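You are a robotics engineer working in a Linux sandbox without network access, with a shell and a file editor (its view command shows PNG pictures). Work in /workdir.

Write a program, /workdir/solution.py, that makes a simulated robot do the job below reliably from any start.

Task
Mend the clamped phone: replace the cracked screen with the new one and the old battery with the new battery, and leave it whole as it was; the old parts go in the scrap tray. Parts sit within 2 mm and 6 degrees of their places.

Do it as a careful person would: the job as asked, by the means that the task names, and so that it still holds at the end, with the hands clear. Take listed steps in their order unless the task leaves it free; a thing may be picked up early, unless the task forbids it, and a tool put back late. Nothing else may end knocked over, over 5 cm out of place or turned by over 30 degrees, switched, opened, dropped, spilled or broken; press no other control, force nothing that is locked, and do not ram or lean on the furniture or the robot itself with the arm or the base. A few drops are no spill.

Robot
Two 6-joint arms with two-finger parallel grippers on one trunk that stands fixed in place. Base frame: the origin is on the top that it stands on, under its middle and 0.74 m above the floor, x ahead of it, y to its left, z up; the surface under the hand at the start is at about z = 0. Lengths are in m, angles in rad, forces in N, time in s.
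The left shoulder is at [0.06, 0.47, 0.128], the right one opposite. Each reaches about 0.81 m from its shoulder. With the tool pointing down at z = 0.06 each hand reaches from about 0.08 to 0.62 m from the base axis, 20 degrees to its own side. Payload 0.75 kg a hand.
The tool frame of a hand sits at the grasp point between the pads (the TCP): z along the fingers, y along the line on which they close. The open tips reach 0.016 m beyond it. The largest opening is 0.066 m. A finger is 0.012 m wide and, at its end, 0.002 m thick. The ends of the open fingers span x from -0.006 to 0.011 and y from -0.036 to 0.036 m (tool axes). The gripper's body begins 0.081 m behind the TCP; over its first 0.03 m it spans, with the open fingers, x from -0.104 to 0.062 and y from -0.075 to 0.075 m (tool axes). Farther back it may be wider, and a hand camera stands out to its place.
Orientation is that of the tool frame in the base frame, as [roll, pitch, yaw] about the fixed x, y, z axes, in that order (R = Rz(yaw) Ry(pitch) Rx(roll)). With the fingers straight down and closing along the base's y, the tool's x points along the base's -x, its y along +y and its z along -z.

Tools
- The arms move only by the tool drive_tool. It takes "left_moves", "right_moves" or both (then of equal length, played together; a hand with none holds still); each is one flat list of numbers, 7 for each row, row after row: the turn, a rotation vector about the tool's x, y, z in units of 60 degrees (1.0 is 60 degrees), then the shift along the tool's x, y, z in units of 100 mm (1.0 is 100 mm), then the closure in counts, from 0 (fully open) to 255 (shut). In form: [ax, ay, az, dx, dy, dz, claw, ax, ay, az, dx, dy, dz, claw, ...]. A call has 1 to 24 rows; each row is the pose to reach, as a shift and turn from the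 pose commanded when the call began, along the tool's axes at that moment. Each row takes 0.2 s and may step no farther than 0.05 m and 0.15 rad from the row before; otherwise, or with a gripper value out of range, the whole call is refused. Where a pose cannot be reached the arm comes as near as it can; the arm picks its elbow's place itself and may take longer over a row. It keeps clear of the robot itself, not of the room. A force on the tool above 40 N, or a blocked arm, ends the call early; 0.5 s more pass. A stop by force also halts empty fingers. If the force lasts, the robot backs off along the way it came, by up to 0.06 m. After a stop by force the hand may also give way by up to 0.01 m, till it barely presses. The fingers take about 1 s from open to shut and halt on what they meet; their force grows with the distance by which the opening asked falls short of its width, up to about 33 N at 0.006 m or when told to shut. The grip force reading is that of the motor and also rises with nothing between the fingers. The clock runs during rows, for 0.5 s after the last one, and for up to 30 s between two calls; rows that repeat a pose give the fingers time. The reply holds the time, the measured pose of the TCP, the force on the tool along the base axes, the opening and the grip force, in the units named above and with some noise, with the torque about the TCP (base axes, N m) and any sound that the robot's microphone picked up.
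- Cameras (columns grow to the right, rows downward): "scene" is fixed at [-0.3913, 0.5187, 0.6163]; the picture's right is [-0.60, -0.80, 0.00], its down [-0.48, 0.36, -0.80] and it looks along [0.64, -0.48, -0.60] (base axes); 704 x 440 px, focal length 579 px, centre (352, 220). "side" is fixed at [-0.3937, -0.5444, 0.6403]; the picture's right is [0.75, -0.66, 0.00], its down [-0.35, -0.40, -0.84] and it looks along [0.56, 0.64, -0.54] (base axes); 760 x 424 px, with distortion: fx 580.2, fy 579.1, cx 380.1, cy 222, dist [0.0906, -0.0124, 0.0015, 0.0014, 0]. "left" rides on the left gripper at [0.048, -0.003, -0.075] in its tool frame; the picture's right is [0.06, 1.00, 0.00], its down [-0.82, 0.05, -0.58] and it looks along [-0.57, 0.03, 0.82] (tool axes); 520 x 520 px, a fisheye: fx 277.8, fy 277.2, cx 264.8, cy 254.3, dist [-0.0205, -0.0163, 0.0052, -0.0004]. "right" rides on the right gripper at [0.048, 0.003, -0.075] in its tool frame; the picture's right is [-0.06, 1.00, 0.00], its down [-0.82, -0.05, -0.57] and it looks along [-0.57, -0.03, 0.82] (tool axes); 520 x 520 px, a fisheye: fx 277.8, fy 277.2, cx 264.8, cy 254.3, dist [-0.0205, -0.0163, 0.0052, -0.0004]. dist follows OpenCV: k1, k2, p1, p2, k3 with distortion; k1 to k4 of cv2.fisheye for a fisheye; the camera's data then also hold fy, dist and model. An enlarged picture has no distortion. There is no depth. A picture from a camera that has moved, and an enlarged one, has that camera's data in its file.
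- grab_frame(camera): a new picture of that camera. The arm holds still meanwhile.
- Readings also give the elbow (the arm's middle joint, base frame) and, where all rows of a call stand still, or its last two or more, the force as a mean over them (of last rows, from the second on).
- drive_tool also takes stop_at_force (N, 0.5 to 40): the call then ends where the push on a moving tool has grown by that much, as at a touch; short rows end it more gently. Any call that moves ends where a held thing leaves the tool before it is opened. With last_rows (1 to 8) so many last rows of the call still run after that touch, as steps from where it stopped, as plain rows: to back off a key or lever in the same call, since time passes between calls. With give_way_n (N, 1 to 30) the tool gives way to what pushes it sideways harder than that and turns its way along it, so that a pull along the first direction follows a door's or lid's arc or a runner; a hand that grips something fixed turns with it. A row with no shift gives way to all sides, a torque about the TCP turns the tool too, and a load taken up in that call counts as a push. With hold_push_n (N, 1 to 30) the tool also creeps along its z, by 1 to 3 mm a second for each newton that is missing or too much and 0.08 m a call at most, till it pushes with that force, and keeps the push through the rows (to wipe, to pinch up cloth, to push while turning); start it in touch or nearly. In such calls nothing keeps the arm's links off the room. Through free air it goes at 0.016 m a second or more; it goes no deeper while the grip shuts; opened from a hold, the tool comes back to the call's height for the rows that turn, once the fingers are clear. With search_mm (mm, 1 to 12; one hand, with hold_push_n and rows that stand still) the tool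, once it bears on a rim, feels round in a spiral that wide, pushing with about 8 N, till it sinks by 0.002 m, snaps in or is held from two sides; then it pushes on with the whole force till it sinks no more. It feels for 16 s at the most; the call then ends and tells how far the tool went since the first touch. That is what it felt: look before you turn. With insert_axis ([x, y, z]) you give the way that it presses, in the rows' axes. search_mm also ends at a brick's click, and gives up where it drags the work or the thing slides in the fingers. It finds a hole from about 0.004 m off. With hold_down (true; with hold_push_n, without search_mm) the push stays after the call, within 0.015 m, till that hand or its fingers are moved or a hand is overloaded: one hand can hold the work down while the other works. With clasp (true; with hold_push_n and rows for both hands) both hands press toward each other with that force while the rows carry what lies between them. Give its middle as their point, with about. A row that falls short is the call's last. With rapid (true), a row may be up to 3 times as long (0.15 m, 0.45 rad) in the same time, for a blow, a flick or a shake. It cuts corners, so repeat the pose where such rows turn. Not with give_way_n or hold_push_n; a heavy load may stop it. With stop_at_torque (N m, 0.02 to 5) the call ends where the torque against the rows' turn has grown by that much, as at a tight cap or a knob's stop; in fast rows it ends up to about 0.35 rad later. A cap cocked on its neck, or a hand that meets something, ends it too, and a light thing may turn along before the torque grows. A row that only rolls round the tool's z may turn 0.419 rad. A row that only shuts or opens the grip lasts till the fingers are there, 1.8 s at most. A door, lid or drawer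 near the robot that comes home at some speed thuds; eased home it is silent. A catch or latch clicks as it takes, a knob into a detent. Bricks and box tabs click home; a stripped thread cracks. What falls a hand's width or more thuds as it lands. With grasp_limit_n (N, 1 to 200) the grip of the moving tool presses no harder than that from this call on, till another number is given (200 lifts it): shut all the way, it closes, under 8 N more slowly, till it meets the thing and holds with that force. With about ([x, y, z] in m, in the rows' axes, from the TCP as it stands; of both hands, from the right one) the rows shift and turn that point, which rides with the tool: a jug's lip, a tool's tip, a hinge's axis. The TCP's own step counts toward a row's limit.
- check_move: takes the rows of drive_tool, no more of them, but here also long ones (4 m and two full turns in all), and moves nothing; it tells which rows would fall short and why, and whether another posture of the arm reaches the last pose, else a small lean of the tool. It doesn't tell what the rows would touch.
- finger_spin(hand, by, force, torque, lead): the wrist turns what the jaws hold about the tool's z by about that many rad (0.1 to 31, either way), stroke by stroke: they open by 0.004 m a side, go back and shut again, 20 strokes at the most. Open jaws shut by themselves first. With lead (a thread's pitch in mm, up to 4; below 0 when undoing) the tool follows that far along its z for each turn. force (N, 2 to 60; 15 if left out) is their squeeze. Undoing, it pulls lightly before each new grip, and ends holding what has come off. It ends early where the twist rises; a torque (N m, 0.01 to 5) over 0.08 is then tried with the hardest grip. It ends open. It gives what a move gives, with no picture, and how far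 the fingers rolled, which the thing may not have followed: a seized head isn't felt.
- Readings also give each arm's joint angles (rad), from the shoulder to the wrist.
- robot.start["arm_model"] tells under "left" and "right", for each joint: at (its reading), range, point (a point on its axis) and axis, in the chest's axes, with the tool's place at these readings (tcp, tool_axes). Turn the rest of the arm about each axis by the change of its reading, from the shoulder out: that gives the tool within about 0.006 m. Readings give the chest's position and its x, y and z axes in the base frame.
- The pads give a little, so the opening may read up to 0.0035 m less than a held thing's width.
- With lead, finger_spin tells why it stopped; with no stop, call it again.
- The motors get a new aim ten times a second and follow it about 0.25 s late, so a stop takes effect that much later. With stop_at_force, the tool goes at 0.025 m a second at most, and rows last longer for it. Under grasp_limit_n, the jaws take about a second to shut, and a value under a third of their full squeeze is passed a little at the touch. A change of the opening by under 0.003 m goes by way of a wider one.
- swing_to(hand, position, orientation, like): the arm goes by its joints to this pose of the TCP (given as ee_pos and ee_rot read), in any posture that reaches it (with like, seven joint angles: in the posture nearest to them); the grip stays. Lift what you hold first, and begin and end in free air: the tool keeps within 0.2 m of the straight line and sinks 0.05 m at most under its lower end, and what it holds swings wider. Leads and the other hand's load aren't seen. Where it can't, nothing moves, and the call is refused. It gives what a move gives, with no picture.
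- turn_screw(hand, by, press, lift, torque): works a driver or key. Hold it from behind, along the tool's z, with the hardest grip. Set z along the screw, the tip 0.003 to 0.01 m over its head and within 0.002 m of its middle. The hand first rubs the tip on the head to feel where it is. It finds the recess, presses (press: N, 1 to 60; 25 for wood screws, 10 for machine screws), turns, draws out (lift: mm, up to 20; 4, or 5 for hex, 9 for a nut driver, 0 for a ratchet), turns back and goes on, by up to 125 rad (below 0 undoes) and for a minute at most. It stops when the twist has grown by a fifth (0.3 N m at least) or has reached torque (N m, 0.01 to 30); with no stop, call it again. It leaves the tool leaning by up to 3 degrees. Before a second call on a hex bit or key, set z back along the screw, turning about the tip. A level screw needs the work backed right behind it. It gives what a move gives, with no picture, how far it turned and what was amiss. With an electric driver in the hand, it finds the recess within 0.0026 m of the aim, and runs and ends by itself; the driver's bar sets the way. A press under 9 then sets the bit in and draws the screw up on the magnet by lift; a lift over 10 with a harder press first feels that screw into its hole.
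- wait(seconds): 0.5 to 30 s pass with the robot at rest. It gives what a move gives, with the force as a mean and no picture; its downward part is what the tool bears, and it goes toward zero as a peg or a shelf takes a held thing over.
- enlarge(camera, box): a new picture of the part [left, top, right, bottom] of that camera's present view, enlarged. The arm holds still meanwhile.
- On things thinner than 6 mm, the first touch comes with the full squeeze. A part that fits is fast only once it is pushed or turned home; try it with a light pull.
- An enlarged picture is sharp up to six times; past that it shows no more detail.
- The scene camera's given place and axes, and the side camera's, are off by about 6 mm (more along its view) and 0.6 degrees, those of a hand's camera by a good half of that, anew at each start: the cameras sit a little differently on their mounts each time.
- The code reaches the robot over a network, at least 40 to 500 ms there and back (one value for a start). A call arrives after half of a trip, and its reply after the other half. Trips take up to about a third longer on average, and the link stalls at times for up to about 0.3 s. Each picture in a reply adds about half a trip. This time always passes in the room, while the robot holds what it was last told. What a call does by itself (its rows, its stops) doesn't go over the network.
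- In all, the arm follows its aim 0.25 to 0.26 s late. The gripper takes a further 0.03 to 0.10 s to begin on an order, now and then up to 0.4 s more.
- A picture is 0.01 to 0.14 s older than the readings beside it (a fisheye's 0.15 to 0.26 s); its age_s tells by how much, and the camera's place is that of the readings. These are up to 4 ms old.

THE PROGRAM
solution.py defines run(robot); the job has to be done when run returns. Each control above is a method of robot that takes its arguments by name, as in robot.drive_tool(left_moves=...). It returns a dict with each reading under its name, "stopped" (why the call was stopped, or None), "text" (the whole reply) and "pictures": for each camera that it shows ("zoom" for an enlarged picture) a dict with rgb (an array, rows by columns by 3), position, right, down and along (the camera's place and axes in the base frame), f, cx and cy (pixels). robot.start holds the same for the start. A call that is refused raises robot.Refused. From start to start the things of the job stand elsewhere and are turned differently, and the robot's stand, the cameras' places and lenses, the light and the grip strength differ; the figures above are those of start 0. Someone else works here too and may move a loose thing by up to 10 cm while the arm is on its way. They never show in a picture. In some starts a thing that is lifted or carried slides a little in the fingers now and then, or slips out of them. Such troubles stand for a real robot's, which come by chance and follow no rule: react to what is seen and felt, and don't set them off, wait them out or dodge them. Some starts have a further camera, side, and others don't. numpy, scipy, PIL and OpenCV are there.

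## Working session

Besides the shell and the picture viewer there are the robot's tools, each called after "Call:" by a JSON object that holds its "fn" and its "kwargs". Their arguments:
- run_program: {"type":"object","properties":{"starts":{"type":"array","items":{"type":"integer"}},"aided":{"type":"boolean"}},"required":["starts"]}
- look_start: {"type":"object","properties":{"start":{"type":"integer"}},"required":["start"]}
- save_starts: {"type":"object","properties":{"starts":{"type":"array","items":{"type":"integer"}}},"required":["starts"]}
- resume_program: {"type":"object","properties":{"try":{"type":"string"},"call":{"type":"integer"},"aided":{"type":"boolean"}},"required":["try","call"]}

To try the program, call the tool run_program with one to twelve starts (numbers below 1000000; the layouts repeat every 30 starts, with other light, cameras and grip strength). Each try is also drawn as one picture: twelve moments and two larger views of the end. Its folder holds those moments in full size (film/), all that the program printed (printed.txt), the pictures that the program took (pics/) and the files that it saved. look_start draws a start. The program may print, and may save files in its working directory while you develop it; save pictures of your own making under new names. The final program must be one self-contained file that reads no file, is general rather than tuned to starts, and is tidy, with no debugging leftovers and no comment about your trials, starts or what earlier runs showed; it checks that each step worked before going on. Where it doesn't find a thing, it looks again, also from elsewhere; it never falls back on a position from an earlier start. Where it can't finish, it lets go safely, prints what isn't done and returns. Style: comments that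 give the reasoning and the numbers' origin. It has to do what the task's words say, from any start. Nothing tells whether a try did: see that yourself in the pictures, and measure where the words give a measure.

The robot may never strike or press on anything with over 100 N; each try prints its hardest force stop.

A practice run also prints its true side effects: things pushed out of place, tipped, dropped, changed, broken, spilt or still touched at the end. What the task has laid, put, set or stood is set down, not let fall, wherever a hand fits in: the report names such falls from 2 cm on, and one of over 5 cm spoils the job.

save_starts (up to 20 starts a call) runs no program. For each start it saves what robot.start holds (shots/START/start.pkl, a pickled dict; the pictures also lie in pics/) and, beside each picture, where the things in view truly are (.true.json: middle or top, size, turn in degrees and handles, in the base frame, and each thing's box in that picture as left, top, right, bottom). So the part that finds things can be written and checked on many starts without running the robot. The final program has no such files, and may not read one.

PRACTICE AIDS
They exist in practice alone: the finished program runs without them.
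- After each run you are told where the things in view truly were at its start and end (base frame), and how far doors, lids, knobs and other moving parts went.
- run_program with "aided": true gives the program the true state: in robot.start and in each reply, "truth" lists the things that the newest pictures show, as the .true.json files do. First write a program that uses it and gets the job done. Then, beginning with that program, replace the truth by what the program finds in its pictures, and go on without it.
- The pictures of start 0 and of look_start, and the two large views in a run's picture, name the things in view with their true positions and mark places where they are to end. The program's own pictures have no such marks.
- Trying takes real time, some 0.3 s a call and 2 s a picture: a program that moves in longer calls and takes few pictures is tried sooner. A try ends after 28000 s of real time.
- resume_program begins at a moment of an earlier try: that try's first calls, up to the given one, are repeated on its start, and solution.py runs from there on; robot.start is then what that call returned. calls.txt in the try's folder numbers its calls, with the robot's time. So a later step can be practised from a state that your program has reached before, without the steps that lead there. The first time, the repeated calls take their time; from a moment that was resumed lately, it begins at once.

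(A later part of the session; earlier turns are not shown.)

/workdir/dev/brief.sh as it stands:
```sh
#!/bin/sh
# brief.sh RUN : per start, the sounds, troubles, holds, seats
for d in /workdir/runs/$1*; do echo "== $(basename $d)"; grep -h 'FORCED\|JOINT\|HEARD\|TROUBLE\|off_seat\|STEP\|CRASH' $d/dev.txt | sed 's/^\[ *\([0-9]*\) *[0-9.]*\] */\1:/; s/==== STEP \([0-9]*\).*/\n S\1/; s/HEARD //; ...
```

Call:
{"fn": "run_program", "kwargs": {"starts": [70,79,72,75,80,69,81,82,83,84,85,86], "aided": true}}

```text
start 70: the program ran to its end; ended at 762 s after 497 calls; force stops 0; side effects: none; picture: runs/056_start70/film.png
truly, at the start (base frame, m): new battery middle [0.292, 0.239, 0.014], turned -94.0 degrees; new screen middle [0.18, 0.138, 0.01], turned 29.0 degrees; cracked screen middle [0.193, 0.01, 0.027], turned -90.0 degrees; scrap top [0.218, -0.235, 0.004], turned -90.0 degrees; leaflet middle [0.52, -0.01, 0.133], turned -89.0 degrees; parts board middle [0.333, 0.01, 0.006], turned -90.0 degrees; scrap tray middle [0.218, -0.235, 0.012], turned -90.0 degrees; parts board middle [0.251, 0.243, 0.006], turned -94.0 degrees; earpiece middle [0.225, 0.52, 0.007], turned -90.0 degrees
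truly, at the end (base frame, m): new battery middle [0.193, 0.006, 0.023], turned -90.0 degrees; new screen middle [0.193, 0.01, 0.027], turned -90.0 degrees; cracked screen middle [0.196, -0.235, 0.007], turned -90.0 degrees; old battery middle [0.254, -0.227, 0.006], turned -90.0 degrees; scrap top [0.218, -0.235, 0.004], turned -90.0 degrees; parts board middle [0.251, 0.243, 0.006], turned -94.0 degrees; scrap tray middle [0.218, -0.235, 0.012], turned -90.0 degrees; key mat middle [0.161, 0.525, 0.015], turned -90.0 degrees; front shell middle [0.286, 0.565, 0.011], turned -90.0 degrees; parts board middle [0.223, 0.565, 0.006], turned -90.0 degrees; small display middle [0.161, 0.61, 0.014], turned -90.0 degrees; parts board middle [0.333, 0.01, 0.006], turned -90.0 degrees; leaflet middle [0.52, -0.01, 0.133], turned -89.0 degrees
The phone is mended.
497 END cpu 38

start 79: the program ran to its end; ended at 727 s after 505 calls; force stops 0; side effects: none; picture: runs/056_start79/film.png
truly, at the start (base frame, m): new battery middle [0.349, 0.343, 0.014], turned -62.0 degrees; new screen middle [0.136, 0.241, 0.003], turned -96.0 degrees; cracked screen middle [0.243, 0.06, 0.027], turned -90.0 degrees; scrap top [0.268, -0.185, 0.004], turned -90.0 degrees; parts board middle [0.383, 0.06, 0.006], turned -90.0 degrees; scrap tray middle [0.268, -0.185, 0.012], turned -90.0 degrees; parts board middle [0.312, 0.324, 0.006], turned -62.0 degrees; leaflet middle [0.572, 0.19, 0.133], turned -88.0 degrees; earpiece middle [0.275, 0.57, 0.007], turned -90.0 degrees; key mat middle [0.211, 0.575, 0.015], turned -90.0 degrees; front shell middle [0.336, 0.615, 0.011], turned -90.0 degrees; parts board middle [0.273, 0.615, 0.006], turned -90.0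 degrees; display window middle [0.275, 0.655, 0.013], turned -90.0 degrees; small display middle [0.211, 0.66, 0.014], turned -90.0 degrees
truly, at the end (base frame, m): new battery middle [0.243, 0.055, 0.023], turned -90.0 degrees; new screen middle [0.243, 0.06, 0.027], turned -90.0 degrees; cracked screen middle [0.246, -0.182, 0.007], turned -90.0 degrees; old battery middle [0.302, -0.179, 0.006], turned -90.0 degrees; scrap top [0.268, -0.185, 0.004], turned -90.0 degrees; parts board middle [0.312, 0.324, 0.006], turned -62.0 degrees; scrap tray middle [0.268, -0.185, 0.012], turned -90.0 degrees; key mat middle [0.211, 0.575, 0.015], turned -90.0 degrees; front shell middle [0.336, 0.615, 0.011], turned -90.0 degrees; parts board middle [0.273, 0.615, 0.006], turned -90.0 degrees; leaflet middle [0.572, 0.19, 0.133], turned -88.0 degrees; parts board middle [0.383, 0.06, 0.006], turned -90.0 degrees; display window middle [0.275, 0.655, 0.013], turned -90.0 degrees; small display middle [0.211, 0.66, 0.014], turned -90.0 degrees
221 STOPPED stopped in row 9 (right hand): the held thing left the tool; the commanded pose is now the measured one
Trying again: the old battery has left the fingers.
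The phone is mended.
505 END cpu 41

start 72: the program ran to its end; ended at 1974 s after 1456 calls; force stops 0; side effects: none; picture: runs/056_start72/film.png
truly, at the start (base frame, m): new battery middle [0.228, 0.268, 0.014], turned -81.0 degrees; new screen middle [0.087, 0.178, 0.006], turned -95.0 degrees; cracked screen middle [0.193, 0.01, 0.027], turned -90.0 degrees; scrap top [0.218, -0.235, 0.004], turned -90.0 degrees; leaflet middle [0.507, -0.063, 0.133], turned -88.0 degrees; parts board middle [0.333, 0.01, 0.006], turned -90.0 degrees; parts board middle [0.187, 0.263, 0.006], turned -81.0 degrees; scrap tray middle [0.218, -0.235, 0.012], turned -90.0 degrees; earpiece middle [0.225, 0.52, 0.007], turned -90.0 degrees; key mat middle [0.161, 0.525, 0.015], turned -90.0 degrees; front shell middle [0.286, 0.565, 0.011], turned -90.0 degrees
truly, at the end (base frame, m): new battery middle [0.193, 0.005, 0.023], turned -90.0 degrees; connector bracket middle [0.193, 0.045, 0.025], turned -90.0 degrees; coil plate middle [0.071, 0.004, 0.002], turned -90.0 degrees; new screen middle [0.087, 0.178, 0.006], turned -95.0 degrees; cracked screen middle [0.197, -0.233, 0.007], turned -90.0 degrees; old battery middle [0.253, -0.228, 0.006], turned -90.0 degrees; scrap top [0.218, -0.235, 0.004], turned -90.0 degrees; parts board middle [0.187, 0.263, 0.006], turned -81.0 degrees; earpiece middle [0.225, 0.52, 0.007], turned -90.0 degrees; key mat middle [0.161, 0.525, 0.015], turned -90.0 degrees; front shell middle [0.286, 0.565, 0.011], turned -90.0 degrees; scrap tray middle [0.218, -0.235, 0.012], turned -90.0 degrees; parts board middle [0.223, 0.565, 0.006], turned -90.0 degrees; display window middle [0.225, 0.605, 0.013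], turned -90.0 degrees; small display middle [0.161, 0.61, 0.014], turned -90.0 degrees; parts board middle [0.333, 0.01, 0.006], turned -90.0 degrees
Trying again: the coil plate is not where it was.
Trying again: the hand would not line up with the coil plate.
Trying again: the coil plate is not where it was.
Trying again: the coil plate is not where it was.
Trying again: the hand would not line up with the coil plate.
Trying again: the hand would not line up with the coil plate.
Trying again: the coil plate is not where it was.
Trying again: the coil plate is not where it was.
Trying again: the coil plate is not where it was.
Trying again: the hand would not line up with the coil plate.
Trying again: the coil plate is not where it was.
Trying again: the hand would not line up with the coil plate.
While clearing up: it found no way there; nothing moved.
While clearing up: it found no way there; nothing moved.
While clearing up: it found no way there; nothing moved.
Not done: put back the coil plate; put on the new screen; see that the old parts are still in the tray.
1453 END cpu 108

start 75: the program ran to its end; ended at 729 s after 484 calls; force stops 0; side effects: none; picture: runs/056_start75/film.png
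truly, at the start (base frame, m): new battery middle [0.377, 0.252, 0.014], turned -95.0 degrees; new screen middle [0.176, 0.039, 0.003], turned -132.0 degrees; cracked screen middle [0.293, 0.01, 0.027], turned -90.0 degrees; scrap top [0.318, -0.235, 0.004], turned -90.0 degrees; scrap tray middle [0.318, -0.235, 0.012], turned -90.0 degrees; parts board middle [0.336, 0.258, 0.006], turned -95.0 degrees; parts board middle [0.433, 0.01, 0.006], turned -90.0 degrees; leaflet middle [0.622, 0.045, 0.133], turned -90.0 degrees; earpiece middle [0.325, 0.52, 0.007], turned -90.0 degrees; key mat middle [0.261, 0.525, 0.015], turned -90.0 degrees
truly, at the end (base frame, m): new battery middle [0.293, 0.006, 0.023], turned -90.0 degrees; new screen middle [0.293, 0.01, 0.027], turned -90.0 degrees; cracked screen middle [0.296, -0.236, 0.007], turned -90.0 degrees; old battery middle [0.352, -0.23, 0.006], turned -90.0 degrees; scrap top [0.318, -0.235, 0.004], turned -90.0 degrees; parts board middle [0.336, 0.258, 0.006], turned -95.0 degrees; scrap tray middle [0.318, -0.235, 0.012], turned -90.0 degrees; key mat middle [0.261, 0.525, 0.015], turned -90.0 degrees; parts board middle [0.323, 0.565, 0.006], turned -90.0 degrees; front shell middle [0.386, 0.565, 0.011], turned -90.0 degrees; display window middle [0.325, 0.605, 0.013], turned -90.0 degrees; small display middle [0.261, 0.61, 0.014], turned -90.0 degrees; parts board middle [0.433, 0.01, 0.006], turned -90.0 degrees
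The phone is mended.
484 END cpu 33

start 80: the program ran to its end; ended at 725 s after 509 calls; force stops 0; side effects: none; picture: runs/056_start80/film.png
truly, at the start (base frame, m): new battery middle [0.26, 0.268, 0.014], turned -83.0 degrees; new screen middle [0.115, 0.145, 0.006], turned -94.0 degrees; cracked screen middle [0.293, 0.06, 0.027], turned -90.0 degrees; scrap top [0.318, -0.185, 0.004], turned -90.0 degrees; scrap tray middle [0.318, -0.185, 0.012], turned -90.0 degrees; parts board middle [0.433, 0.06, 0.006], turned -90.0 degrees; parts board middle [0.218, 0.265, 0.006], turned -83.0 degrees; leaflet middle [0.614, 0.095, 0.133], turned -88.0 degrees; earpiece middle [0.325, 0.57, 0.007], turned -90.0 degrees; key mat middle [0.261, 0.575, 0.015], turned -90.0 degrees; front shell middle [0.386, 0.615, 0.011], turned -90.0 degrees; parts board middle [0.323, 0.615, 0.006], turned -90.0 degrees
truly, at the end (base frame, m): new battery middle [0.293, 0.055, 0.023], turned -90.0 degrees; new screen middle [0.293, 0.06, 0.027], turned -90.0 degrees; cracked screen middle [0.3, -0.187, 0.007], turned -90.0 degrees; old battery middle [0.354, -0.181, 0.006], turned -90.0 degrees; scrap top [0.318, -0.185, 0.004], turned -90.0 degrees; parts board middle [0.218, 0.265, 0.006], turned -83.0 degrees; scrap tray middle [0.318, -0.185, 0.012], turned -90.0 degrees; key mat middle [0.261, 0.575, 0.015], turned -90.0 degrees; parts board middle [0.323, 0.615, 0.006], turned -90.0 degrees; front shell middle [0.386, 0.615, 0.011], turned -90.0 degrees; parts board middle [0.433, 0.06, 0.006], turned -90.0 degrees; small display middle [0.261, 0.66, 0.014], turned -90.0 degrees; leaflet middle [0.614, 0.095, 0.133], turned -88.0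 degrees
The phone is mended.
509 END cpu 39

start 69: the program ran to its end; ended at 665 s after 461 calls; force stops 0; side effects: none; picture: runs/056_start69/film.png
truly, at the start (base frame, m): new battery middle [0.298, 0.263, 0.014], turned -106.0 degrees; new screen middle [0.232, 0.18, 0.006], turned 164.0 degrees; cracked screen middle [0.193, 0.01, 0.027], turned -90.0 degrees; scrap top [0.218, -0.235, 0.004], turned -90.0 degrees; leaflet middle [0.518, -0.028, 0.133], turned -91.0 degrees; parts board middle [0.333, 0.01, 0.006], turned -90.0 degrees; parts board middle [0.258, 0.276, 0.006], turned -106.0 degrees; scrap tray middle [0.218, -0.235, 0.012], turned -90.0 degrees; earpiece middle [0.225, 0.52, 0.007], turned -90.0 degrees; front shell middle [0.286, 0.565, 0.011], turned -90.0 degrees; key mat middle [0.161, 0.525, 0.015], turned -90.0 degrees; parts board middle [0.223, 0.565, 0.006], turned -90.0 degrees; display window middle [0.225, 0.605, 0.013], turned -90.0 degrees
truly, at the end (base frame, m): new battery middle [0.193, 0.006, 0.023], turned -90.0 degrees; new screen middle [0.193, 0.01, 0.027], turned -90.0 degrees; cracked screen middle [0.198, -0.232, 0.007], turned -90.0 degrees; old battery middle [0.253, -0.227, 0.006], turned -90.0 degrees; scrap top [0.218, -0.235, 0.004], turned -90.0 degrees; parts board middle [0.258, 0.276, 0.006], turned -106.0 degrees; scrap tray middle [0.218, -0.235, 0.012], turned -90.0 degrees; earpiece middle [0.225, 0.52, 0.007], turned -90.0 degrees; key mat middle [0.161, 0.525, 0.015], turned -90.0 degrees; front shell middle [0.286, 0.565, 0.011], turned -90.0 degrees; parts board middle [0.223, 0.565, 0.006], turned -90.0 degrees; display window middle [0.225, 0.605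, 0.013], turned -90.0 degrees; small display middle [0.161, 0.61, 0.014], turned -90.0 degrees; parts board middle [0.333, 0.01, 0.006], turned -90.0 degrees; leaflet middle [0.518, -0.028, 0.133], turned -91.0 degrees
The phone is mended.
461 END cpu 35

start 81: the program ran to its end; ended at 628 s after 473 calls; force stops 0; side effects: none; picture: runs/056_start81/film.png
truly, at the start (base frame, m): new battery middle [0.328, 0.254, 0.014], turned -111.0 degrees; new screen middle [0.119, -0.052, 0.003], turned -110.0 degrees; cracked screen middle [0.243, 0.01, 0.027], turned -90.0 degrees; scrap top [0.268, -0.235, 0.004], turned -90.0 degrees; parts board middle [0.29, 0.27, 0.006], turned -111.0 degrees; scrap tray middle [0.268, -0.235, 0.012], turned -90.0 degrees; parts board middle [0.383, 0.01, 0.006], turned -90.0 degrees; leaflet middle [0.564, -0.081, 0.133], turned -91.0 degrees; earpiece middle [0.275, 0.52, 0.007], turned -90.0 degrees; key mat middle [0.211, 0.525, 0.015], turned -90.0 degrees
truly, at the end (base frame, m): new battery middle [0.243, 0.005, 0.023], turned -90.0 degrees; connector bracket middle [0.243, 0.045, 0.025], turned -90.0 degrees; coil plate middle [0.243, -0.001, 0.025], turned -90.0 degrees; new screen middle [0.243, 0.01, 0.027], turned -90.0 degrees; cracked screen middle [0.246, -0.234, 0.007], turned -90.0 degrees; old battery middle [0.302, -0.228, 0.006], turned -90.0 degrees; scrap top [0.268, -0.235, 0.004], turned -90.0 degrees; parts board middle [0.29, 0.27, 0.006], turned -111.0 degrees; scrap tray middle [0.268, -0.235, 0.012], turned -90.0 degrees; key mat middle [0.211, 0.525, 0.015], turned -90.0 degrees; front shell middle [0.336, 0.565, 0.011], turned -90.0 degrees; parts board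 middle [0.273, 0.565, 0.006], turned -90.0 degrees; display window middle [0.275, 0.605, 0.013], turned -90.0 degrees; small display middle [0.211, 0.61, 0.014], turned -90.0 degrees; leaflet middle [0.564, -0.081, 0.133], turned -91.0 degrees; parts board middle [0.383, 0.01, 0.006], turned -90.0 degrees
The phone is mended.
473 END cpu 36

start 82: the program ran to its end; ended at 709 s after 502 calls; force stops 0; side effects: none; picture: runs/056_start82/film.png
truly, at the start (base frame, m): new battery middle [0.341, 0.202, 0.014], turned -89.0 degrees; new screen middle [0.207, 0.121, 0.006], turned -13.0 degrees; cracked screen middle [0.293, -0.04, 0.027], turned -90.0 degrees; scrap top [0.318, -0.285, 0.004], turned -90.0 degrees; parts board middle [0.299, 0.202, 0.006], turned -89.0 degrees; scrap tray middle [0.318, -0.285, 0.012], turned -90.0 degrees; parts board middle [0.433, -0.04, 0.006], turned -90.0 degrees; leaflet middle [0.614, 0.076, 0.133], turned -87.0 degrees; earpiece middle [0.325, 0.47, 0.007], turned -90.0 degrees; key mat middle [0.261, 0.475, 0.015], turned -90.0 degrees; front shell middle [0.386, 0.515, 0.011], turned -90.0 degrees
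truly, at the end (base frame, m): new battery middle [0.293, -0.044, 0.023], turned -90.0 degrees; new screen middle [0.293, -0.04, 0.027], turned -90.0 degrees; cracked screen middle [0.299, -0.281, 0.007], turned -90.0 degrees; old battery middle [0.355, -0.279, 0.006], turned -91.0 degrees; scrap top [0.318, -0.285, 0.004], turned -90.0 degrees; scrap tray middle [0.318, -0.285, 0.012], turned -90.0 degrees; key mat middle [0.261, 0.475, 0.015], turned -90.0 degrees; earpiece middle [0.325, 0.47, 0.007], turned -90.0 degrees; parts board middle [0.299, 0.202, 0.006], turned -89.0 degrees; parts board middle [0.323, 0.515, 0.006], turned -90.0 degrees; front shell middle [0.386, 0.515, 0.011], turned -90.0 degrees; display window middle [0.325, 0.555, 0.013], turned -90.0 degrees; small display middle [0.261, 0.56, 0.014], turned -90.0 degrees; parts board middle [0.433, -0.04, 0.006], turned -90.0 degrees; back shell middle [0.293, 0.72, 0.018], turned -90.0 degrees; leaflet middle [0.614, 0.076, 0.133], turned -87.0 degrees
Trying again: the bracket is not where it was.
The phone is mended.
502 END cpu 40

start 83: the program ran to its end; ended at 804 s after 513 calls; force stops 0; side effects: none; picture: runs/056_start83/film.png
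truly, at the start (base frame, m): new battery middle [0.267, 0.297, 0.014], turned -93.0 degrees; new screen middle [0.103, 0.197, 0.006], turned -163.0 degrees; cracked screen middle [0.243, 0.06, 0.027], turned -90.0 degrees; scrap top [0.268, -0.185, 0.004], turned -90.0 degrees; parts board middle [0.383, 0.06, 0.006], turned -90.0 degrees; scrap tray middle [0.268, -0.185, 0.012], turned -90.0 degrees; parts board middle [0.225, 0.301, 0.006], turned -93.0 degrees; leaflet middle [0.559, 0.112, 0.133], turned -90.0 degrees
truly, at the end (base frame, m): new battery middle [0.243, 0.055, 0.023], turned -90.0 degrees; new screen middle [0.243, 0.06, 0.027], turned -90.0 degrees; cracked screen middle [0.248, -0.186, 0.007], turned -90.0 degrees; old battery middle [0.303, -0.178, 0.006], turned -90.0 degrees; scrap top [0.268, -0.185, 0.004], turned -90.0 degrees; parts board middle [0.225, 0.301, 0.006], turned -93.0 degrees; scrap tray middle [0.268, -0.185, 0.012], turned -90.0 degrees; key mat middle [0.211, 0.575, 0.015], turned -90.0 degrees; front shell middle [0.336, 0.615, 0.011], turned -90.0 degrees; parts board middle [0.273, 0.615, 0.006], turned -90.0 degrees; parts board middle [0.383, 0.06, 0.006], turned -90.0 degrees; display window middle [0.275, 0.655, 0.013], turned -90.0 degrees; leaflet middle [0.559, 0.112, 0.133], turned -90.0 degrees; small display middle [0.211, 0.66, 0.014], turned -90.0 degrees
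421 STOPPED stopped in row 6 (left hand): the held thing left the tool; the commanded pose is now the measured one
Trying again: the new screen has left the fingers.
The phone is mended.
513 END cpu 40

start 84: the program ran to its end; ended at 658 s after 477 calls; force stops 0; side effects: none; picture: runs/056_start84/film.png
truly, at the start (base frame, m): new battery middle [0.238, 0.256, 0.014], turned -76.0 degrees; new screen middle [0.141, -0.014, 0.006], turned 7.0 degrees; cracked screen middle [0.243, 0.01, 0.027], turned -90.0 degrees; scrap top [0.268, -0.235, 0.004], turned -90.0 degrees; scrap tray middle [0.268, -0.235, 0.012], turned -90.0 degrees; parts board middle [0.383, 0.01, 0.006], turned -90.0 degrees; parts board middle [0.197, 0.248, 0.006], turned -76.0 degrees; leaflet middle [0.565, -0.03, 0.133], turned -86.0 degrees; earpiece middle [0.275, 0.52, 0.007], turned -90.0 degrees
truly, at the end (base frame, m): new battery middle [0.243, 0.005, 0.023], turned -90.0 degrees; new screen middle [0.243, 0.01, 0.027], turned -90.0 degrees; cracked screen middle [0.248, -0.232, 0.007], turned -90.0 degrees; old battery middle [0.305, -0.227, 0.006], turned -90.0 degrees; scrap top [0.268, -0.235, 0.004], turned -90.0 degrees; scrap tray middle [0.268, -0.235, 0.012], turned -90.0 degrees; parts board middle [0.197, 0.248, 0.006], turned -76.0 degrees; key mat middle [0.211, 0.525, 0.015], turned -90.0 degrees; front shell middle [0.336, 0.565, 0.011], turned -90.0 degrees; parts board middle [0.273, 0.565, 0.006], turned -90.0 degrees; display window middle [0.275, 0.605, 0.013], turned -90.0 degrees; small display middle [0.211, 0.61, 0.014], turned -90.0 degrees; parts board middle [0.383, 0.01, 0.006], turned -90.0 degrees; leaflet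 middle [0.565, -0.03, 0.133], turned -86.0 degrees
The phone is mended.
477 END cpu 40

start 85: the program ran to its end; ended at 614 s after 475 calls; force stops 0; side effects: none; picture: runs/056_start85/film.png
truly, at the start (base frame, m): new battery middle [0.408, 0.235, 0.014], turned -102.0 degrees; new screen middle [0.469, 0.167, 0.008], turned -97.0 degrees; cracked screen middle [0.293, 0.01, 0.027], turned -90.0 degrees; scrap top [0.318, -0.235, 0.004], turned -90.0 degrees; parts board middle [0.367, 0.245, 0.006], turned -102.0 degrees; parts board middle [0.429, 0.003, 0.006], turned -102.0 degrees; scrap tray middle [0.318, -0.235, 0.012], turned -90.0 degrees; leaflet middle [0.628, -0.017, 0.133], turned -91.0 degrees; earpiece middle [0.325, 0.52, 0.007], turned -90.0 degrees; key mat middle [0.261, 0.525, 0.015], turned -90.0 degrees; front shell middle [0.386, 0.565, 0.011], turned -90.0 degrees; parts board middle [0.323, 0.565, 0.006], turned -90.0 degrees; display window middle [0.325, 0.605, 0.013], turned -90.0 degrees
truly, at the end (base frame, m): new battery middle [0.293, 0.006, 0.023], turned -90.0 degrees; new screen middle [0.293, 0.01, 0.027], turned -90.0 degrees; cracked screen middle [0.297, -0.236, 0.007], turned -90.0 degrees; old battery middle [0.352, -0.23, 0.006], turned -90.0 degrees; scrap top [0.318, -0.235, 0.004], turned -90.0 degrees; scrap tray middle [0.318, -0.235, 0.012], turned -90.0 degrees; parts board middle [0.367, 0.245, 0.006], turned -102.0 degrees; key mat middle [0.261, 0.525, 0.015], turned -90.0 degrees; parts board middle [0.323, 0.565, 0.006], turned -90.0 degrees; front shell middle [0.386, 0.565, 0.011], turned -90.0 degrees; display window middle [0.325, 0.605, 0.013], turned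 -90.0 degrees; small display middle [0.261, 0.61, 0.014], turned -90.0 degrees; parts board middle [0.429, 0.003, 0.006], turned -102.0 degrees
The phone is mended.
475 END cpu 36

start 86: the program ran to its end; ended at 828 s after 482 calls; force stops 0; side effects: none; picture: runs/056_start86/film.png
truly, at the start (base frame, m): new battery middle [0.373, 0.238, 0.014], turned -86.0 degrees; new screen middle [0.197, 0.156, 0.005], turned -140.0 degrees; cracked screen middle [0.293, -0.04, 0.027], turned -90.0 degrees; scrap top [0.318, -0.285, 0.004], turned -90.0 degrees; scrap tray middle [0.318, -0.285, 0.012], turned -90.0 degrees; parts board middle [0.433, -0.04, 0.006], turned -90.0 degrees; parts board middle [0.331, 0.236, 0.006], turned -86.0 degrees; leaflet middle [0.61, -0.06, 0.133], turned -93.0 degrees; earpiece middle [0.325, 0.47, 0.007], turned -90.0 degrees; key mat middle [0.261, 0.475, 0.015], turned -90.0 degrees
truly, at the end (base frame, m): new battery middle [0.293, -0.044, 0.023], turned -90.0 degrees; new screen middle [0.293, -0.04, 0.027], turned -90.0 degrees; cracked screen middle [0.297, -0.285, 0.007], turned -90.0 degrees; old battery middle [0.353, -0.279, 0.006], turned -90.0 degrees; scrap top [0.318, -0.285, 0.004], turned -90.0 degrees; scrap tray middle [0.318, -0.285, 0.012], turned -90.0 degrees; parts board middle [0.331, 0.236, 0.006], turned -86.0 degrees; key mat middle [0.261, 0.475, 0.015], turned -90.0 degrees; earpiece middle [0.325, 0.47, 0.007], turned -90.0 degrees; parts board middle [0.323, 0.515, 0.006], turned -90.0 degrees; front shell middle [0.386, 0.515, 0.011], turned -90.0 degrees; display window middle [0.325, 0.555, 0.013], turned -90.0 degrees; small display middle [0.261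, 0.56, 0.014], turned -90.0 degrees; parts board middle [0.433, -0.04, 0.006], turned -90.0 degrees; back shell middle [0.293, 0.72, 0.018], turned -90.0 degrees; leaflet middle [0.61, -0.06, 0.133], turned -93.0 degrees
The phone is mended.
482 END cpu 35
```

```bash
cd /workdir; grep -n "STEP 8" runs/056_start72/dev.txt | head -3; awk '/STEP 8/{c++} c>=1 && c<=2' runs/056_start72/dev.txt | cut -c1-180 | head -90; grep -n "STEP 3" -A45 runs/056_start72/dev.txt | cut -c1-170 | tail -26
```

```text
247:[353 469.9] ==== STEP 8 put back the coil plate
261:[367 497.4] ==== STEP 8 put back the coil plate
350:[521 708.8] ==== STEP 8 put back the coil plate
[353 469.9] ==== STEP 8 put back the coil plate
[353 469.9]  grasp coil plate right square at [0. 0.] width 42.6 rise 0.0 depth 4.0
[354 473.6]   glide left [232. 191. 115.] j6 -0.29 [-0.31  0.82 -0.18] [-0.   0.1  0.2]
[355 476.8]   glide left [229. 189. 115.] j6 0.53 [-0.45 -0.76  0.54] [ 0.  -0.2  0.2]
[356 479.8]   glide left [280. 340. 180.] j6 0.53 [ 1.64  0.69 -0.76] [-0.  -0.2  0.2]
[357 482.8]   glide right [ 191. -217.  110.] j6 0.58 [ 1.27 -0.98 -1.61] [-0.1  0.   0.1]
[358 485.4]   glide right [ 193. -219.  110.] j6 -0.01 [-0.02  0.19 -0.71] [ 0.1 -0.1 -0.1]
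[359 488.6]   glide right [ 87. -88.  42.] j6 -0.01 [ 0.32 -0.3  -1.46] [-0.1 -0.2 -0.1]
[360 489.8]   open right 48.6 -> 48.7 0.1
[363 490.9]    follow coil plate     0.01 moved [11.14 -0.   -0.69] [-0.  -0.1 -0. ] in clamp [-86.91 -96.15   2.42] [-0.3 -0.2 -0.2]
[363 490.9]    search coil plate     0.19 (array([ 58.8, -55.4,   3. ]), np.float64(175.8), np.float64(3.7)) [0.071, 0.004, 0.002]
[363 490.9] !!!! TROUBLE the coil plate is not where it was
[365 495.2]   open right 66.0 -> 65.9 0.0
[367 497.4]   open left 66.0 -> 65.8 0.0
[367 497.4] ==== STEP 8 put back the coil plate
[368 499.8]   glide right [189. -76.  84.] j6 -0.01 [ 0.98 -1.21  1.04] [0.1 0.3 0.3]
[369 504.2]   glide right [186. -71.  84.] j6 1.48 [ 1.44 -0.49 -0.33] [-0.1  0.   0. ]
[370 506.4]   glide right [117. -63. 125.] j6 1.48 [ 1.35 -1.26 -0.1 ] [0.1 0.1 0. ]
[374 509.6]    follow clamp          0.96 moved [-1.08 -0.52 -1.22] [-0.1 -0.1  0.1] 
[375 511.9]   glide right [137. -13. 155.] j6 1.45 [-1.55 -2.48  0.9 ] [0.2 0.1 0.1]
[380 516.2]    follow clamp          0.97 moved [-0.63  0.75  0.33] [-0.   0.   0.1] 
[381 518.9]   glide right [ 147. -113.  155.] j6 1.38 [-0.82 -1.96  0.6 ] [-0.2  0.   0.2]
[383 520.0]    follow clamp          0.98 moved [-0.11 -0.36 -0.65] [ 0.   0.  -0.1] 
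[383 520.0]    search coil plate     0.98 (array([62.9,  1.1,  5.1]), np.float64(0.1), np.float64(1.0)) [0.071, 0.004, 0.002]
[383 520.0]    JOINT  coil plate     0.99 (array([62.9,  1.6,  3.4]), np.float64(-0.1), np.float64(1.7)) [[0.071, 0.004, 0.002], -90.0, 0]
[383 520.0]  grasp coil plate right UPRIGHT at [-11.   0.] width 54.1 rise 1.3 depth 4.0
[384 524.0]   glide right [190. -56.  99.] j6 1.38 [-0.45 -1.55  1.67] [0.2 0.  0.1]
[386 531.8]   glide right [198. -58.  99.] j6 -1.48 [ 0.39 -0.76 -0.37] [0.4 0.  0.1]
[387 533.6]   glide right [51.  2. 42.] j6 -1.47 [ 54.73  20.55 -21.12] [ 0.4 -0.1  7.5]
[388 534.6]   open right 60.07474183473922 -> 59.9 0.0
[393 537.8]    follow clamp          0.99 moved [ 2.56 -0.46  0.15] [-0.   0.5 -0.1] 
[393 537.8]    follow coil plate     0.76 moved [1.41 0.05 0.15] [-1.4  1.7 -0.1] in clamp [-120.83   -6.03    3.49] [-0.1  2.9 -0.2]
[393 537.8]  grasp coil plate right UPRIGHT at [-11.  -0.] width 54.0 rise 0.4 depth 4.0
[394 541.0]   glide right [53.  2. 42.] j6 -1.49 [ 50.07  21.28 -18.9 ] [ 0.2 -0.   6.9]
[395 542.0]   open right 60.00742496640665 -> 59.9 0.1
[398 543.0]    follow clamp          0.99 moved [-0.05  0.03 -0.08] [ 0.1  0.  -0. ] 
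[398 543.0]    follow coil plate     0.77 moved [-0.    0.03 -0.05] [-0.1  0.1  0. ] in clamp [-120.83   -6.      3.44] [-0.2  3.  -0.2]
[398 543.0]  grasp coil plate right UPRIGHT at [-11.  -0.] width 54.0 rise 0.5 depth 4.0
[399 546.0]   glide right [53.  2. 42.] j6 -1.49 [ 51.6   17.91 -18.79] [ 0.2 -0.1  7.1]
[400 547.0]   open right 60.01281286580846 -> 59.9 0.2
[403 548.0]    follow clamp          0.99 moved [-0.19 -0.2  -0.08] [-0.1 -0.   0.1] 
[403 548.0]    follow coil plate     0.75 moved [0.02 0.02 0.13] [0.  0.1 0. ] in clamp [-120.81   -5.98    3.56] [-0.2  3.  -0.2]
[404 552.1]   glide right [ 192. -180.  120.] j6 -1.51 [ 42.67  20.64 -18.07] [ 0.  -0.1  7.1]
[406 558.3]   glide right [ 185. -180.  120.] j6 0.55 [ -4.12 -45.26 -18.29] [-0.2 -0.4  7. ]
[407 561.3]   glide right [ 280. -340.  180.] j6 0.51 [ -7.14 -45.18 -14.97] [-0.2  0.2  7. ]
[408 565.9]   glide left [165.  33. 215.] j6 1.33 [0.71 0.29 0.46] [ 0.2 -0.1  0.1]
[410 567.0]    follow clamp          0.89 moved [-0.52  2.69  0.23] [ 0.4 -0.2  0. ] 
[410 567.0]    follow clamp          0.90 moved [-0.53  2.71  0.3 ] [ 0.5 -0.2  0.1] 
[410 567.0]  grasp coil plate right UPRIGHT at [-11.  -0.] width 54.0 rise 0.5 depth 4.0
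[411 572.6]   glide left [280. 340. 180.] j6 0.54 [-1.18 -0.83 -1.7 ] [-0.   0.1 -0.3]
[412 576.2]   glide right [ 191. -195.  118.] j6 0.50 [  3.61 -44.98 -17.05] [-0.3 -0.   7. ]
[414 582.8]   glide right [ 198. -194.  118.] j6 -1.52 [ 40.07  19.37 -17.9 ] [ 0.3 -0.3  7. ]
[415 587.0]   glide right [53.  2. 42.] j6 -1.49 [ 53.56  20.59 -16.66] [ 0.  -0.1  7. ]
[416 588.0]   open right 60.01122389553387 -> 59.9 0.0
[419 589.2]    follow clamp          0.99 moved [0.45 0.42 0.07] [ 0. -0. -0.] 
[419 589.2]    follow coil plate     0.70 moved [ 0.49 -0.07  0.78] [-1.9 -0.4  0.6] in clamp [-120.28   -6.05    4.32] [-2.   2.6  0.5]
[419 589.2]  grasp coil plate left UPRIGHT at [-11.  -0.] width 54.1 rise 2.2 depth 4.0
[420 593.2]   glide right [ 193. -181.  119.] j6 -1.50 [ 41.4   18.85 -17.39] [-0.   0.   7.1]
[422 599.4]   glide right [ 185. -182.  119.] j6 0.55 [ -5.56 -45.39 -18.37] [-0.3 -0.5  7.1]
[423 602.4]   glide right [ 280. -340.  180.] j6 0.52 [ -7.67 -43.02 -15.78] [-0.1  0.1  6.9]
[424 605.8]   glide left [191. 173. 112.] j6 0.53 [-1.86  2.5   0.25] [ 0.1  0.1 -0. ]
[426 612.0]   glide left [198. 172. 112.] j6 -1.53 [-0.47 -0.33 -0.54] [-0.1 -0.1 -0.2]
[427 614.4]   glide left [53.  1. 42.] j6 -1.50 [ 35.07 -41.33 -16.72] [-0.1  0.1 -6.2]
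[428 615.4]   open left 60.10655299807986 -> 60.2 0.1
[432 617.5]    follow clamp          0.96 moved [ 0.23 -1.34 -0.11] [-0.5  0.5  0.1] 
[432 617.5]    follow coil plate     0.63 moved [-0.57  0.75  0.6 ] [ 0.3 -0.  -0.1] in clamp [-120.83   -5.28    4.92] [-1.7  2.6  0.4]
[432 617.5]    search coil plate     0.73 (array([65. ,  2.5,  6.3]), np.float64(0.1), np.float64(2.1)) [0.071, 0.004, 0.002]
[432 617.5]    follow coil plate     0.65 moved [-0.44 -0.18 -0.7 ] [ 0.   0.2 -0.4] in clamp [-120.56   -5.27    5.61] [ 0.6  2.2 -0.3]
[432 617.5]  grasp coil plate right UPRIGHT at [-11.   0.] width 54.0 rise 0.8 depth 4.0
[433 622.7]   glide left [190. 193. 119.] j6 -1.53 [ 37.49 -40.88 -15.54] [ 0.6  0.2 -5.9]
[435 628.9]   glide left [182. 194. 119.] j6 0.50 [ 19.37  50.39 -14.23] [-0.4  0.1 -5.7]
[436 631.9]   glide left [280. 340. 180.] j6 0.41 [  4.09  60.41 -16.39] [-0.3  0.7 -6.3]
[437 635.6]   glide right [ 191. -193.  119.] j6 0.50 [  0.34 -44.75 -17.94] [-0.2 -0.2  6.9]
[439 642.1]   glide right [ 198. -193.  119.] j6 -1.52 [ 40.89  18.5  -18.48] [ 0.5 -0.2  6.9]
[440 646.3]   glide right [53.  2. 42.] j6 -1.49 [ 51.01  21.52 -19.  ] [-0.1  0.1  6.7]
[441 647.3]   open right 60.03882246245597 -> 59.9 0.2
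[444 648.4]    follow clamp          0.99 moved [-0.28 -0.15  0.04] [-0.  0.  0.] 
[444 648.4]    follow coil plate     0.73 moved [-0.07 -0.76 -1.98] [-0.7  0.6  0.1] in clamp [-120.72   -6.01    3.63] [-0.1  2.8 -0.2]
[445 650.2]   glide right [53.  2. 13.] j6 -1.50 [ 55.55  19.13 -28.36] [ 1.3 -0.2  7.7]
[449 652.4]    follow clamp          1.00 moved [0.14 0.05 0.24] [ 0.  -0.  -0.1] 
[449 652.4]    follow coil plate     0.57 moved [ 0.08  0.06 -0.12] [-0.1  0.5 -0. ] in clamp [-120.64   -5.95    3.51] [-0.2  3.3 -0.3]
[449 652.4]    search coil plate     0.80 (array([64.9,  1.6,  4.2]), np.float64(0.4), np.float64(3.2)) [0.071, 0.004, 0.002]
[449 652.4]    follow coil plate     0.65 moved [ 0.26 -0.09  0.54] [-0.8 -0.2  0.4] in clamp [-119.94   -6.14    4.69] [-2.3  2.7  0.8]
[459 661.7]   settle right 10 [ 53.5   23.09 -27.45] [ 2.4 -0.3  8.4]
[463 663.9]    follow clamp          1.00 moved [-0.04 -0.19 -0.06] [-0.1 -0.   0. ] 
[463 663.9]    follow coil plate     0.65 moved [0.07 0.01 0.1 ] [-0.2 -0.   0.1] in clamp [-119.86   -6.13    4.79] [-2.5  2.7  0.9]
[473 672.3]   settle right 10 [ 52.84  22.48 -27.06] [ 2.7 -0.3  8.5]
[476 673.4]    follow clamp          1.00 moved [ 0.   -0.05 -0.03] [-0. -0.  0.] 
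[476 673.4]    follow coil plate     0.68 moved [-0.02  0.08 -0.04] [-0.1  0.   0. ] in clamp [-119.88   -6.05    4.74] [-2.6  2.7  1. ]
[486 681.6]   settle right 10 [ 52.87  22.35 -26.63] [ 2.8 -0.3  8.5]
85-[131 197.6] HEARD pop
86-[131 197.6]   glide right [185.  -3.  44.] j6 -0.20 [0.81 0.29 0.95] [-0.   0.1  0.1]
87-[134 198.7]    follow clamp          0.98 moved [-0.11  0.07 -0.08] [ 0. -0.  0.] 
88-[134 198.7]    follow coil plate     0.84 moved [ 0.13 -0.38  0.93] [-1.1 -0.4 -0.1] in clamp [ -0.08 -12.2   49.14] [-1.1 -0.4 -0.2]
89-[134 198.7]    hold [ 0.13 -0.35  5.74] [-1.2 -0.2 -0.1]
90-[135 201.9]   glide right [ 89. -88.  40.] j6 -0.03 [-0.23  0.25  1.09] [-0.1  0.   0.2]
91-[138 202.9]    follow coil plate     1.00 moved [-0.06  0.28 -0.77] [1.  0.4 0.2] in clamp [-96.4  -95.57  44.14] [ 1.   0.6 -0. ]
92-[138 202.9]    hold [ 0.08 -0.08  4.96] [-0.2  0.2  0. ]
93-[139 205.8]   glide right [ 89. -88.   5.] j6 -0.01 [-1.32  1.35 -1.92] [ 0.  -0.3  0.1]
94-[140 207.4]   touch right 1 [ 0.27  1.06 -0.94] [-0.   0.2  0.1]
95-[141 208.5]   open right 48.6 -> 48.5 0.1
96-[142 211.3]   glide right [ 88. -87.  50.] j6 -0.01 [1.03 0.56 1.12] [-0.1  0.  -0.1]
97-[145 212.4]    follow coil plate     0.93 moved [-0.99  0.16 -1.35] [-0.1 -0.2 -0.1] in clamp [-98.05 -96.1    3.08] [-0.3 -0.1 -0.2]
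98-[145 212.4]    errors [array([  2., -12.,  10.,  13.,  25., -56.]), array([ 31.,  14.,  -9., -66.,  10.,  -5.])] shortfall [[[0.1, 0.0, -0.1, 0.0, 1.4, 0.9], [0.1, 0.0
99-[145 212.4] ==== STEP 4 take out the bracket
100-[146 215.9]   glide right [ 188. -214.  114.] j6 -0.02 [ 1.63 -0.1  -0.64] [-0.1 -0.  -0.1]
101-[147 218.5]   glide right [ 186. -212.  114.] j6 0.58 [-0.33  1.1  -0.01] [-0.3 -0.2  0.2]
102-[148 221.5]   glide right [ 280. -340.  180.] j6 0.58 [ 0.72 -0.84 -0.16] [ 0.2  0.  -0.2]
103-[149 226.3]   glide left [165.   8. 200.] j6 1.35 [ 1.75 -1.89  1.71] [ 0.  0. -0.]
104-[151 227.4]    follow clamp          0.94 moved [0.11 0.9  0.54] [ 0.  -0.2  0.1] 
105-[151 227.4]  grasp bracket left square at [0. 0.] width 29.6 rise 0.0 depth 4.0
106-[152 230.5]   glide left [190.  23. 125.] j6 1.35 [0.59 0.25 0.33] [ 0.2 -0.   0.1]
107-[153 235.3]   glide left [194.  28. 125.] j6 -0.27 [ 0.75 -0.89  0.51] [-0.  0. -0.]
108-[154 237.5]   glide left [185.  43.  52.] j6 -0.27 [-2.51 -0.67  0.11] [-0.1 -0.2  0. ]
109-[155 238.9]   open left 35.6 -> 36.3 0.1
110-[158 240.0]    follow clamp          0.98 moved [ 1.38 -1.42  0.  ] [-0.4  0.1  0.1] 
```

```bash
cd /workdir; dev/brief.sh 056 | cut -c1-420; ls runs/056_start72/*.jpg | head -20; tail -12 runs/056_start72/dev.txt | cut -c1-200; tail -12 runs/056_start72/calls.txt | cut -c1-330
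```

```text
== 056_start69
 | S0  | S1 59:pop  | S2  | S3 113:pop  | S4 157:pop  | S5  | S6 226:o286.76 286:o0.64  | S7 329:snap 335:o0.26  | S8 385:snap 390:o0.31  | S9 440:snap 446:o0.55  | S10 
== 056_start70
 | S0 26:JOINT  clamp          0.92 (array([188.4,   7.3,   0.3]), np.float64(178.8), np.float64(1.4)) [None, None, None] 54:JOINT  scrap tray     1.00 (array([ 211.8, -238.3,   19.9]), np.float64(-0.7), np.float64(0.7)) [[0.218, -0.235, 0.012], -90.0, 0]  | S1 85:pop  | S2  | S3 135:pop  | S4 181:pop  | S5  | S6 248:o253.92 300:o0.43  | S7 350:snap 356:o0.14  | S8 404:snap 410:o0.37  | S9 478:snap 483:o0.43  | S10 
== 056_start72
 | S0  | S1 64:pop  | S2  | S3 131:pop  | S4 177:pop  | S5  | S6 245:o269.83 296:o0.51  | S7 348:snap 353:o0.17  | S8 363:!! the coil plate is not where it was  | S8 383:JOINT  coil plate     0.99 (array([62.9,  1.6,  3.4]), np.float64(-0.1), np.float64(1.7)) [[0.071, 0.004, 0.002], -90.0, 0] 515:!! the hand would not line up with the coil plate  | S8 597:!! the coil plate is not where it was  | S8 618:JOINT  coil pl
== 056_start75
 | S0  | S1 69:pop  | S2  | S3 123:pop  | S4 171:pop  | S5  | S6 238:o263.49 302:o0.46  | S7 348:snap 355:o0.26  | S8 408:snap 416:o0.25  | S9 463:snap 469:o0.33  | S10 
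== 056_start79
 | S0  | S1 65:pop  | S2  | S3 116:pop  | S4 173:pop  | S5 222:!! the old battery has left the fingers  | S5 240:JOINT  old battery    0.91 (array([269.7, -89.3,  18.2]), np.float64(0.2), np.float64(23.1)) [[0.27, -0.077, 0.018], -90.0, 26]  | S6 288:o321.75 344:o0.73  | S7 383:snap 389:o0.43  | S8 431:snap 436:o0.43  | S9 484:snap 490:o0.24  | S10 
== 056_start80
 | S0 48:JOINT  new screen     0.96 (array([116.7, 152.6,   7.2]), np.float64(-3.6), np.float64(3.5)) [[0.115, 0.145, 0.006], -94.0, 4]  | S1 81:pop  | S2  | S3 138:pop  | S4 190:pop  | S5  | S6 254:o217.50 312:o0.88  | S7 373:snap 379:o0.46  | S8 430:snap 438:o0.75  | S9 483:snap 492:o0.32  | S10 
== 056_start81
 | S0  | S1 77:pop  | S2  | S3 135:pop  | S4 181:pop  | S5  | S6 242:o271.86 301:o0.86  | S7 349:snap 356:o0.49  | S8 404:snap 410:o0.32  | S9 455:snap 460:o0.34  | S10 
== 056_start82
 | S0  | S1 63:pop  | S2  | S3 111:pop  | S4 155:pop  | S5  | S6 212:o250.53 296:o0.85  | S7 306:!! the bracket is not where it was  | S7 321:JOINT  bracket        1.00 (array([174.1,  61.8,   3.1]), np.float64(30.4), np.float64(3.0)) [[0.173, 0.057, 0.002], -59.0, 0] 363:snap 364:pop 368:snap 374:o0.09  | S8 421:snap 427:o0.28  | S9 480:snap 487:o0.40  | S10 
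== 056_start83
 | S0  | S1 73:pop  | S2  | S3 125:pop  | S4 169:pop  | S5  | S6 231:o242.29 282:o0.29  | S7 331:snap 339:o0.18  | S8 390:snap 396:o0.32  | S9 422:!! the new screen has left the fingers  | S9 444:JOINT  new screen     0.99 (array([188.9,  82.8,  17.3]), np.float64(-2.3), np.float64(24.5)) [[0.189, 0.079, 0.015], -92.0, 25] 492:snap 497:o0.60  | S10 
== 056_start84
 | S0 49:JOINT  new screen     0.89 (array([133.3, -17.4,   8. ]), np.float64(96.6), np.float64(3.4)) [[0.141, -0.014, 0.006], 7.0, 3]  | S1 69:pop  | S2  | S3 130:pop  | S4 186:pop  | S5  | S6 249:o254.50 303:o0.65  | S7 349:snap 355:o0.19  | S8 400:snap 406:o0.31  | S9 457:snap 463:o0.40  | S10 
== 056_start85
 | S0  | S1 63:pop  | S2  | S3 125:pop  | S4 177:pop  | S5  | S6 240:o260.86 305:o0.97  | S7 353:snap 360:o0.17  | S8 405:snap 410:o0.29  | S9 454:snap 460:o0.38  | S10 
== 056_start86
 | S0 52:JOINT  new screen     0.96 (array([197.2, 164. ,  -0.5]), np.float64(-49.5), np.float64(4.8)) [[0.197, 0.156, 0.005], -140.0, 2]  | S1 74:pop  | S2  | S3 132:pop  | S4 180:pop  | S5  | S6 240:o296.85 308:o0.51  | S7 356:snap 363:o0.37  | S8 399:snap 405:o0.15  | S9 456:snap 466:o0.41  | S10 
runs/056_start72/o0034_new_screen.jpg
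runs/056_start72/o0363_coil_plate.jpg
runs/056_start72/o0432_coil_plate.jpg
runs/056_start72/o0449_coil_plate.jpg
runs/056_start72/o0463_coil_plate.jpg
runs/056_start72/o0476_coil_plate.jpg
runs/056_start72/o0489_coil_plate.jpg
runs/056_start72/o0515_coil_plate.jpg
runs/056_start72/o0532_coil_plate.jpg
runs/056_start72/o0597_coil_plate.jpg
runs/056_start72/o0670_coil_plate.jpg
runs/056_start72/o0980_coil_plate.jpg
runs/056_start72/o0987_coil_plate.jpg
runs/056_start72/o1050_coil_plate.jpg
runs/056_start72/o1122_coil_plate.jpg
runs/056_start72/o1299_coil_plate.jpg
[1419 1938.7]   settle right 10 [ 34.72  72.1  -10.71] [-4.3 -0.3  4.7]
[1422 1939.8]    follow coil plate     0.82 moved [ 0.11 -0.06 -0.14] [ 0.  -0.1 -0.1] in clamp [-119.55   -7.55    5.46] [-0.8  0.7 -0.1]
[1432 1948.0]   settle right 10 [ 34.52  71.9  -10.67] [-4.3 -0.4  4.7]
[1435 1949.1]    follow coil plate     0.78 moved [ 0.11 -0.02  0.1 ] [-0.   0.   0.1] in clamp [-119.44   -7.57    5.55] [-0.8  0.7 -0.1]
[1445 1957.4]   settle right 10 [ 34.24  71.61 -10.35] [-4.3 -0.4  4.7]
[1448 1958.5]    follow coil plate     0.78 moved [-0.05  0.27  0.15] [-0.  -0.1  0.1] in clamp [-119.49   -7.3     5.7 ] [-0.8  0.7  0. ]
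[1448 1958.5] !!!! TROUBLE the hand would not line up with the coil plate
[1449 1961.1]   glide right [ 88. -72.  42.] j6 -1.51 [32.18 69.29 -9.8 ] [-4.2 -0.3  4.6]
[1450 1964.3]   glide right [ 197. -243.  119.] j6 -1.60 [ 47.88  63.88 -12.37] [-5.3  1.1  4.3]
[1452 1971.2]   glide right [ 190. -243.  119.] j6 0.49 [ 29.98 -69.96 -15.22] [3.5 3.4 4.3]
[1453 1974.3]   glide right [ 280. -340.  180.] j6 0.44 [ -7.13 -70.97 -33.09] [4.4 0.6 4.6]
[1453 1974.3] END cpu 108
1442 1955.1 s drive_tool
1443 1955.8 s drive_tool
1444 1956.6 s drive_tool
1445 1957.4 s drive_tool
1446 1958.5 s wait
1447 1958.6 s grab_frame
1448 1958.7 s enlarge
1449 1961.1 s drive_tool
1450 1964.3 s drive_tool
1451 1969.8 s drive_tool
1452 1971.2 s drive_tool
1453 1974.3 s drive_tool
```

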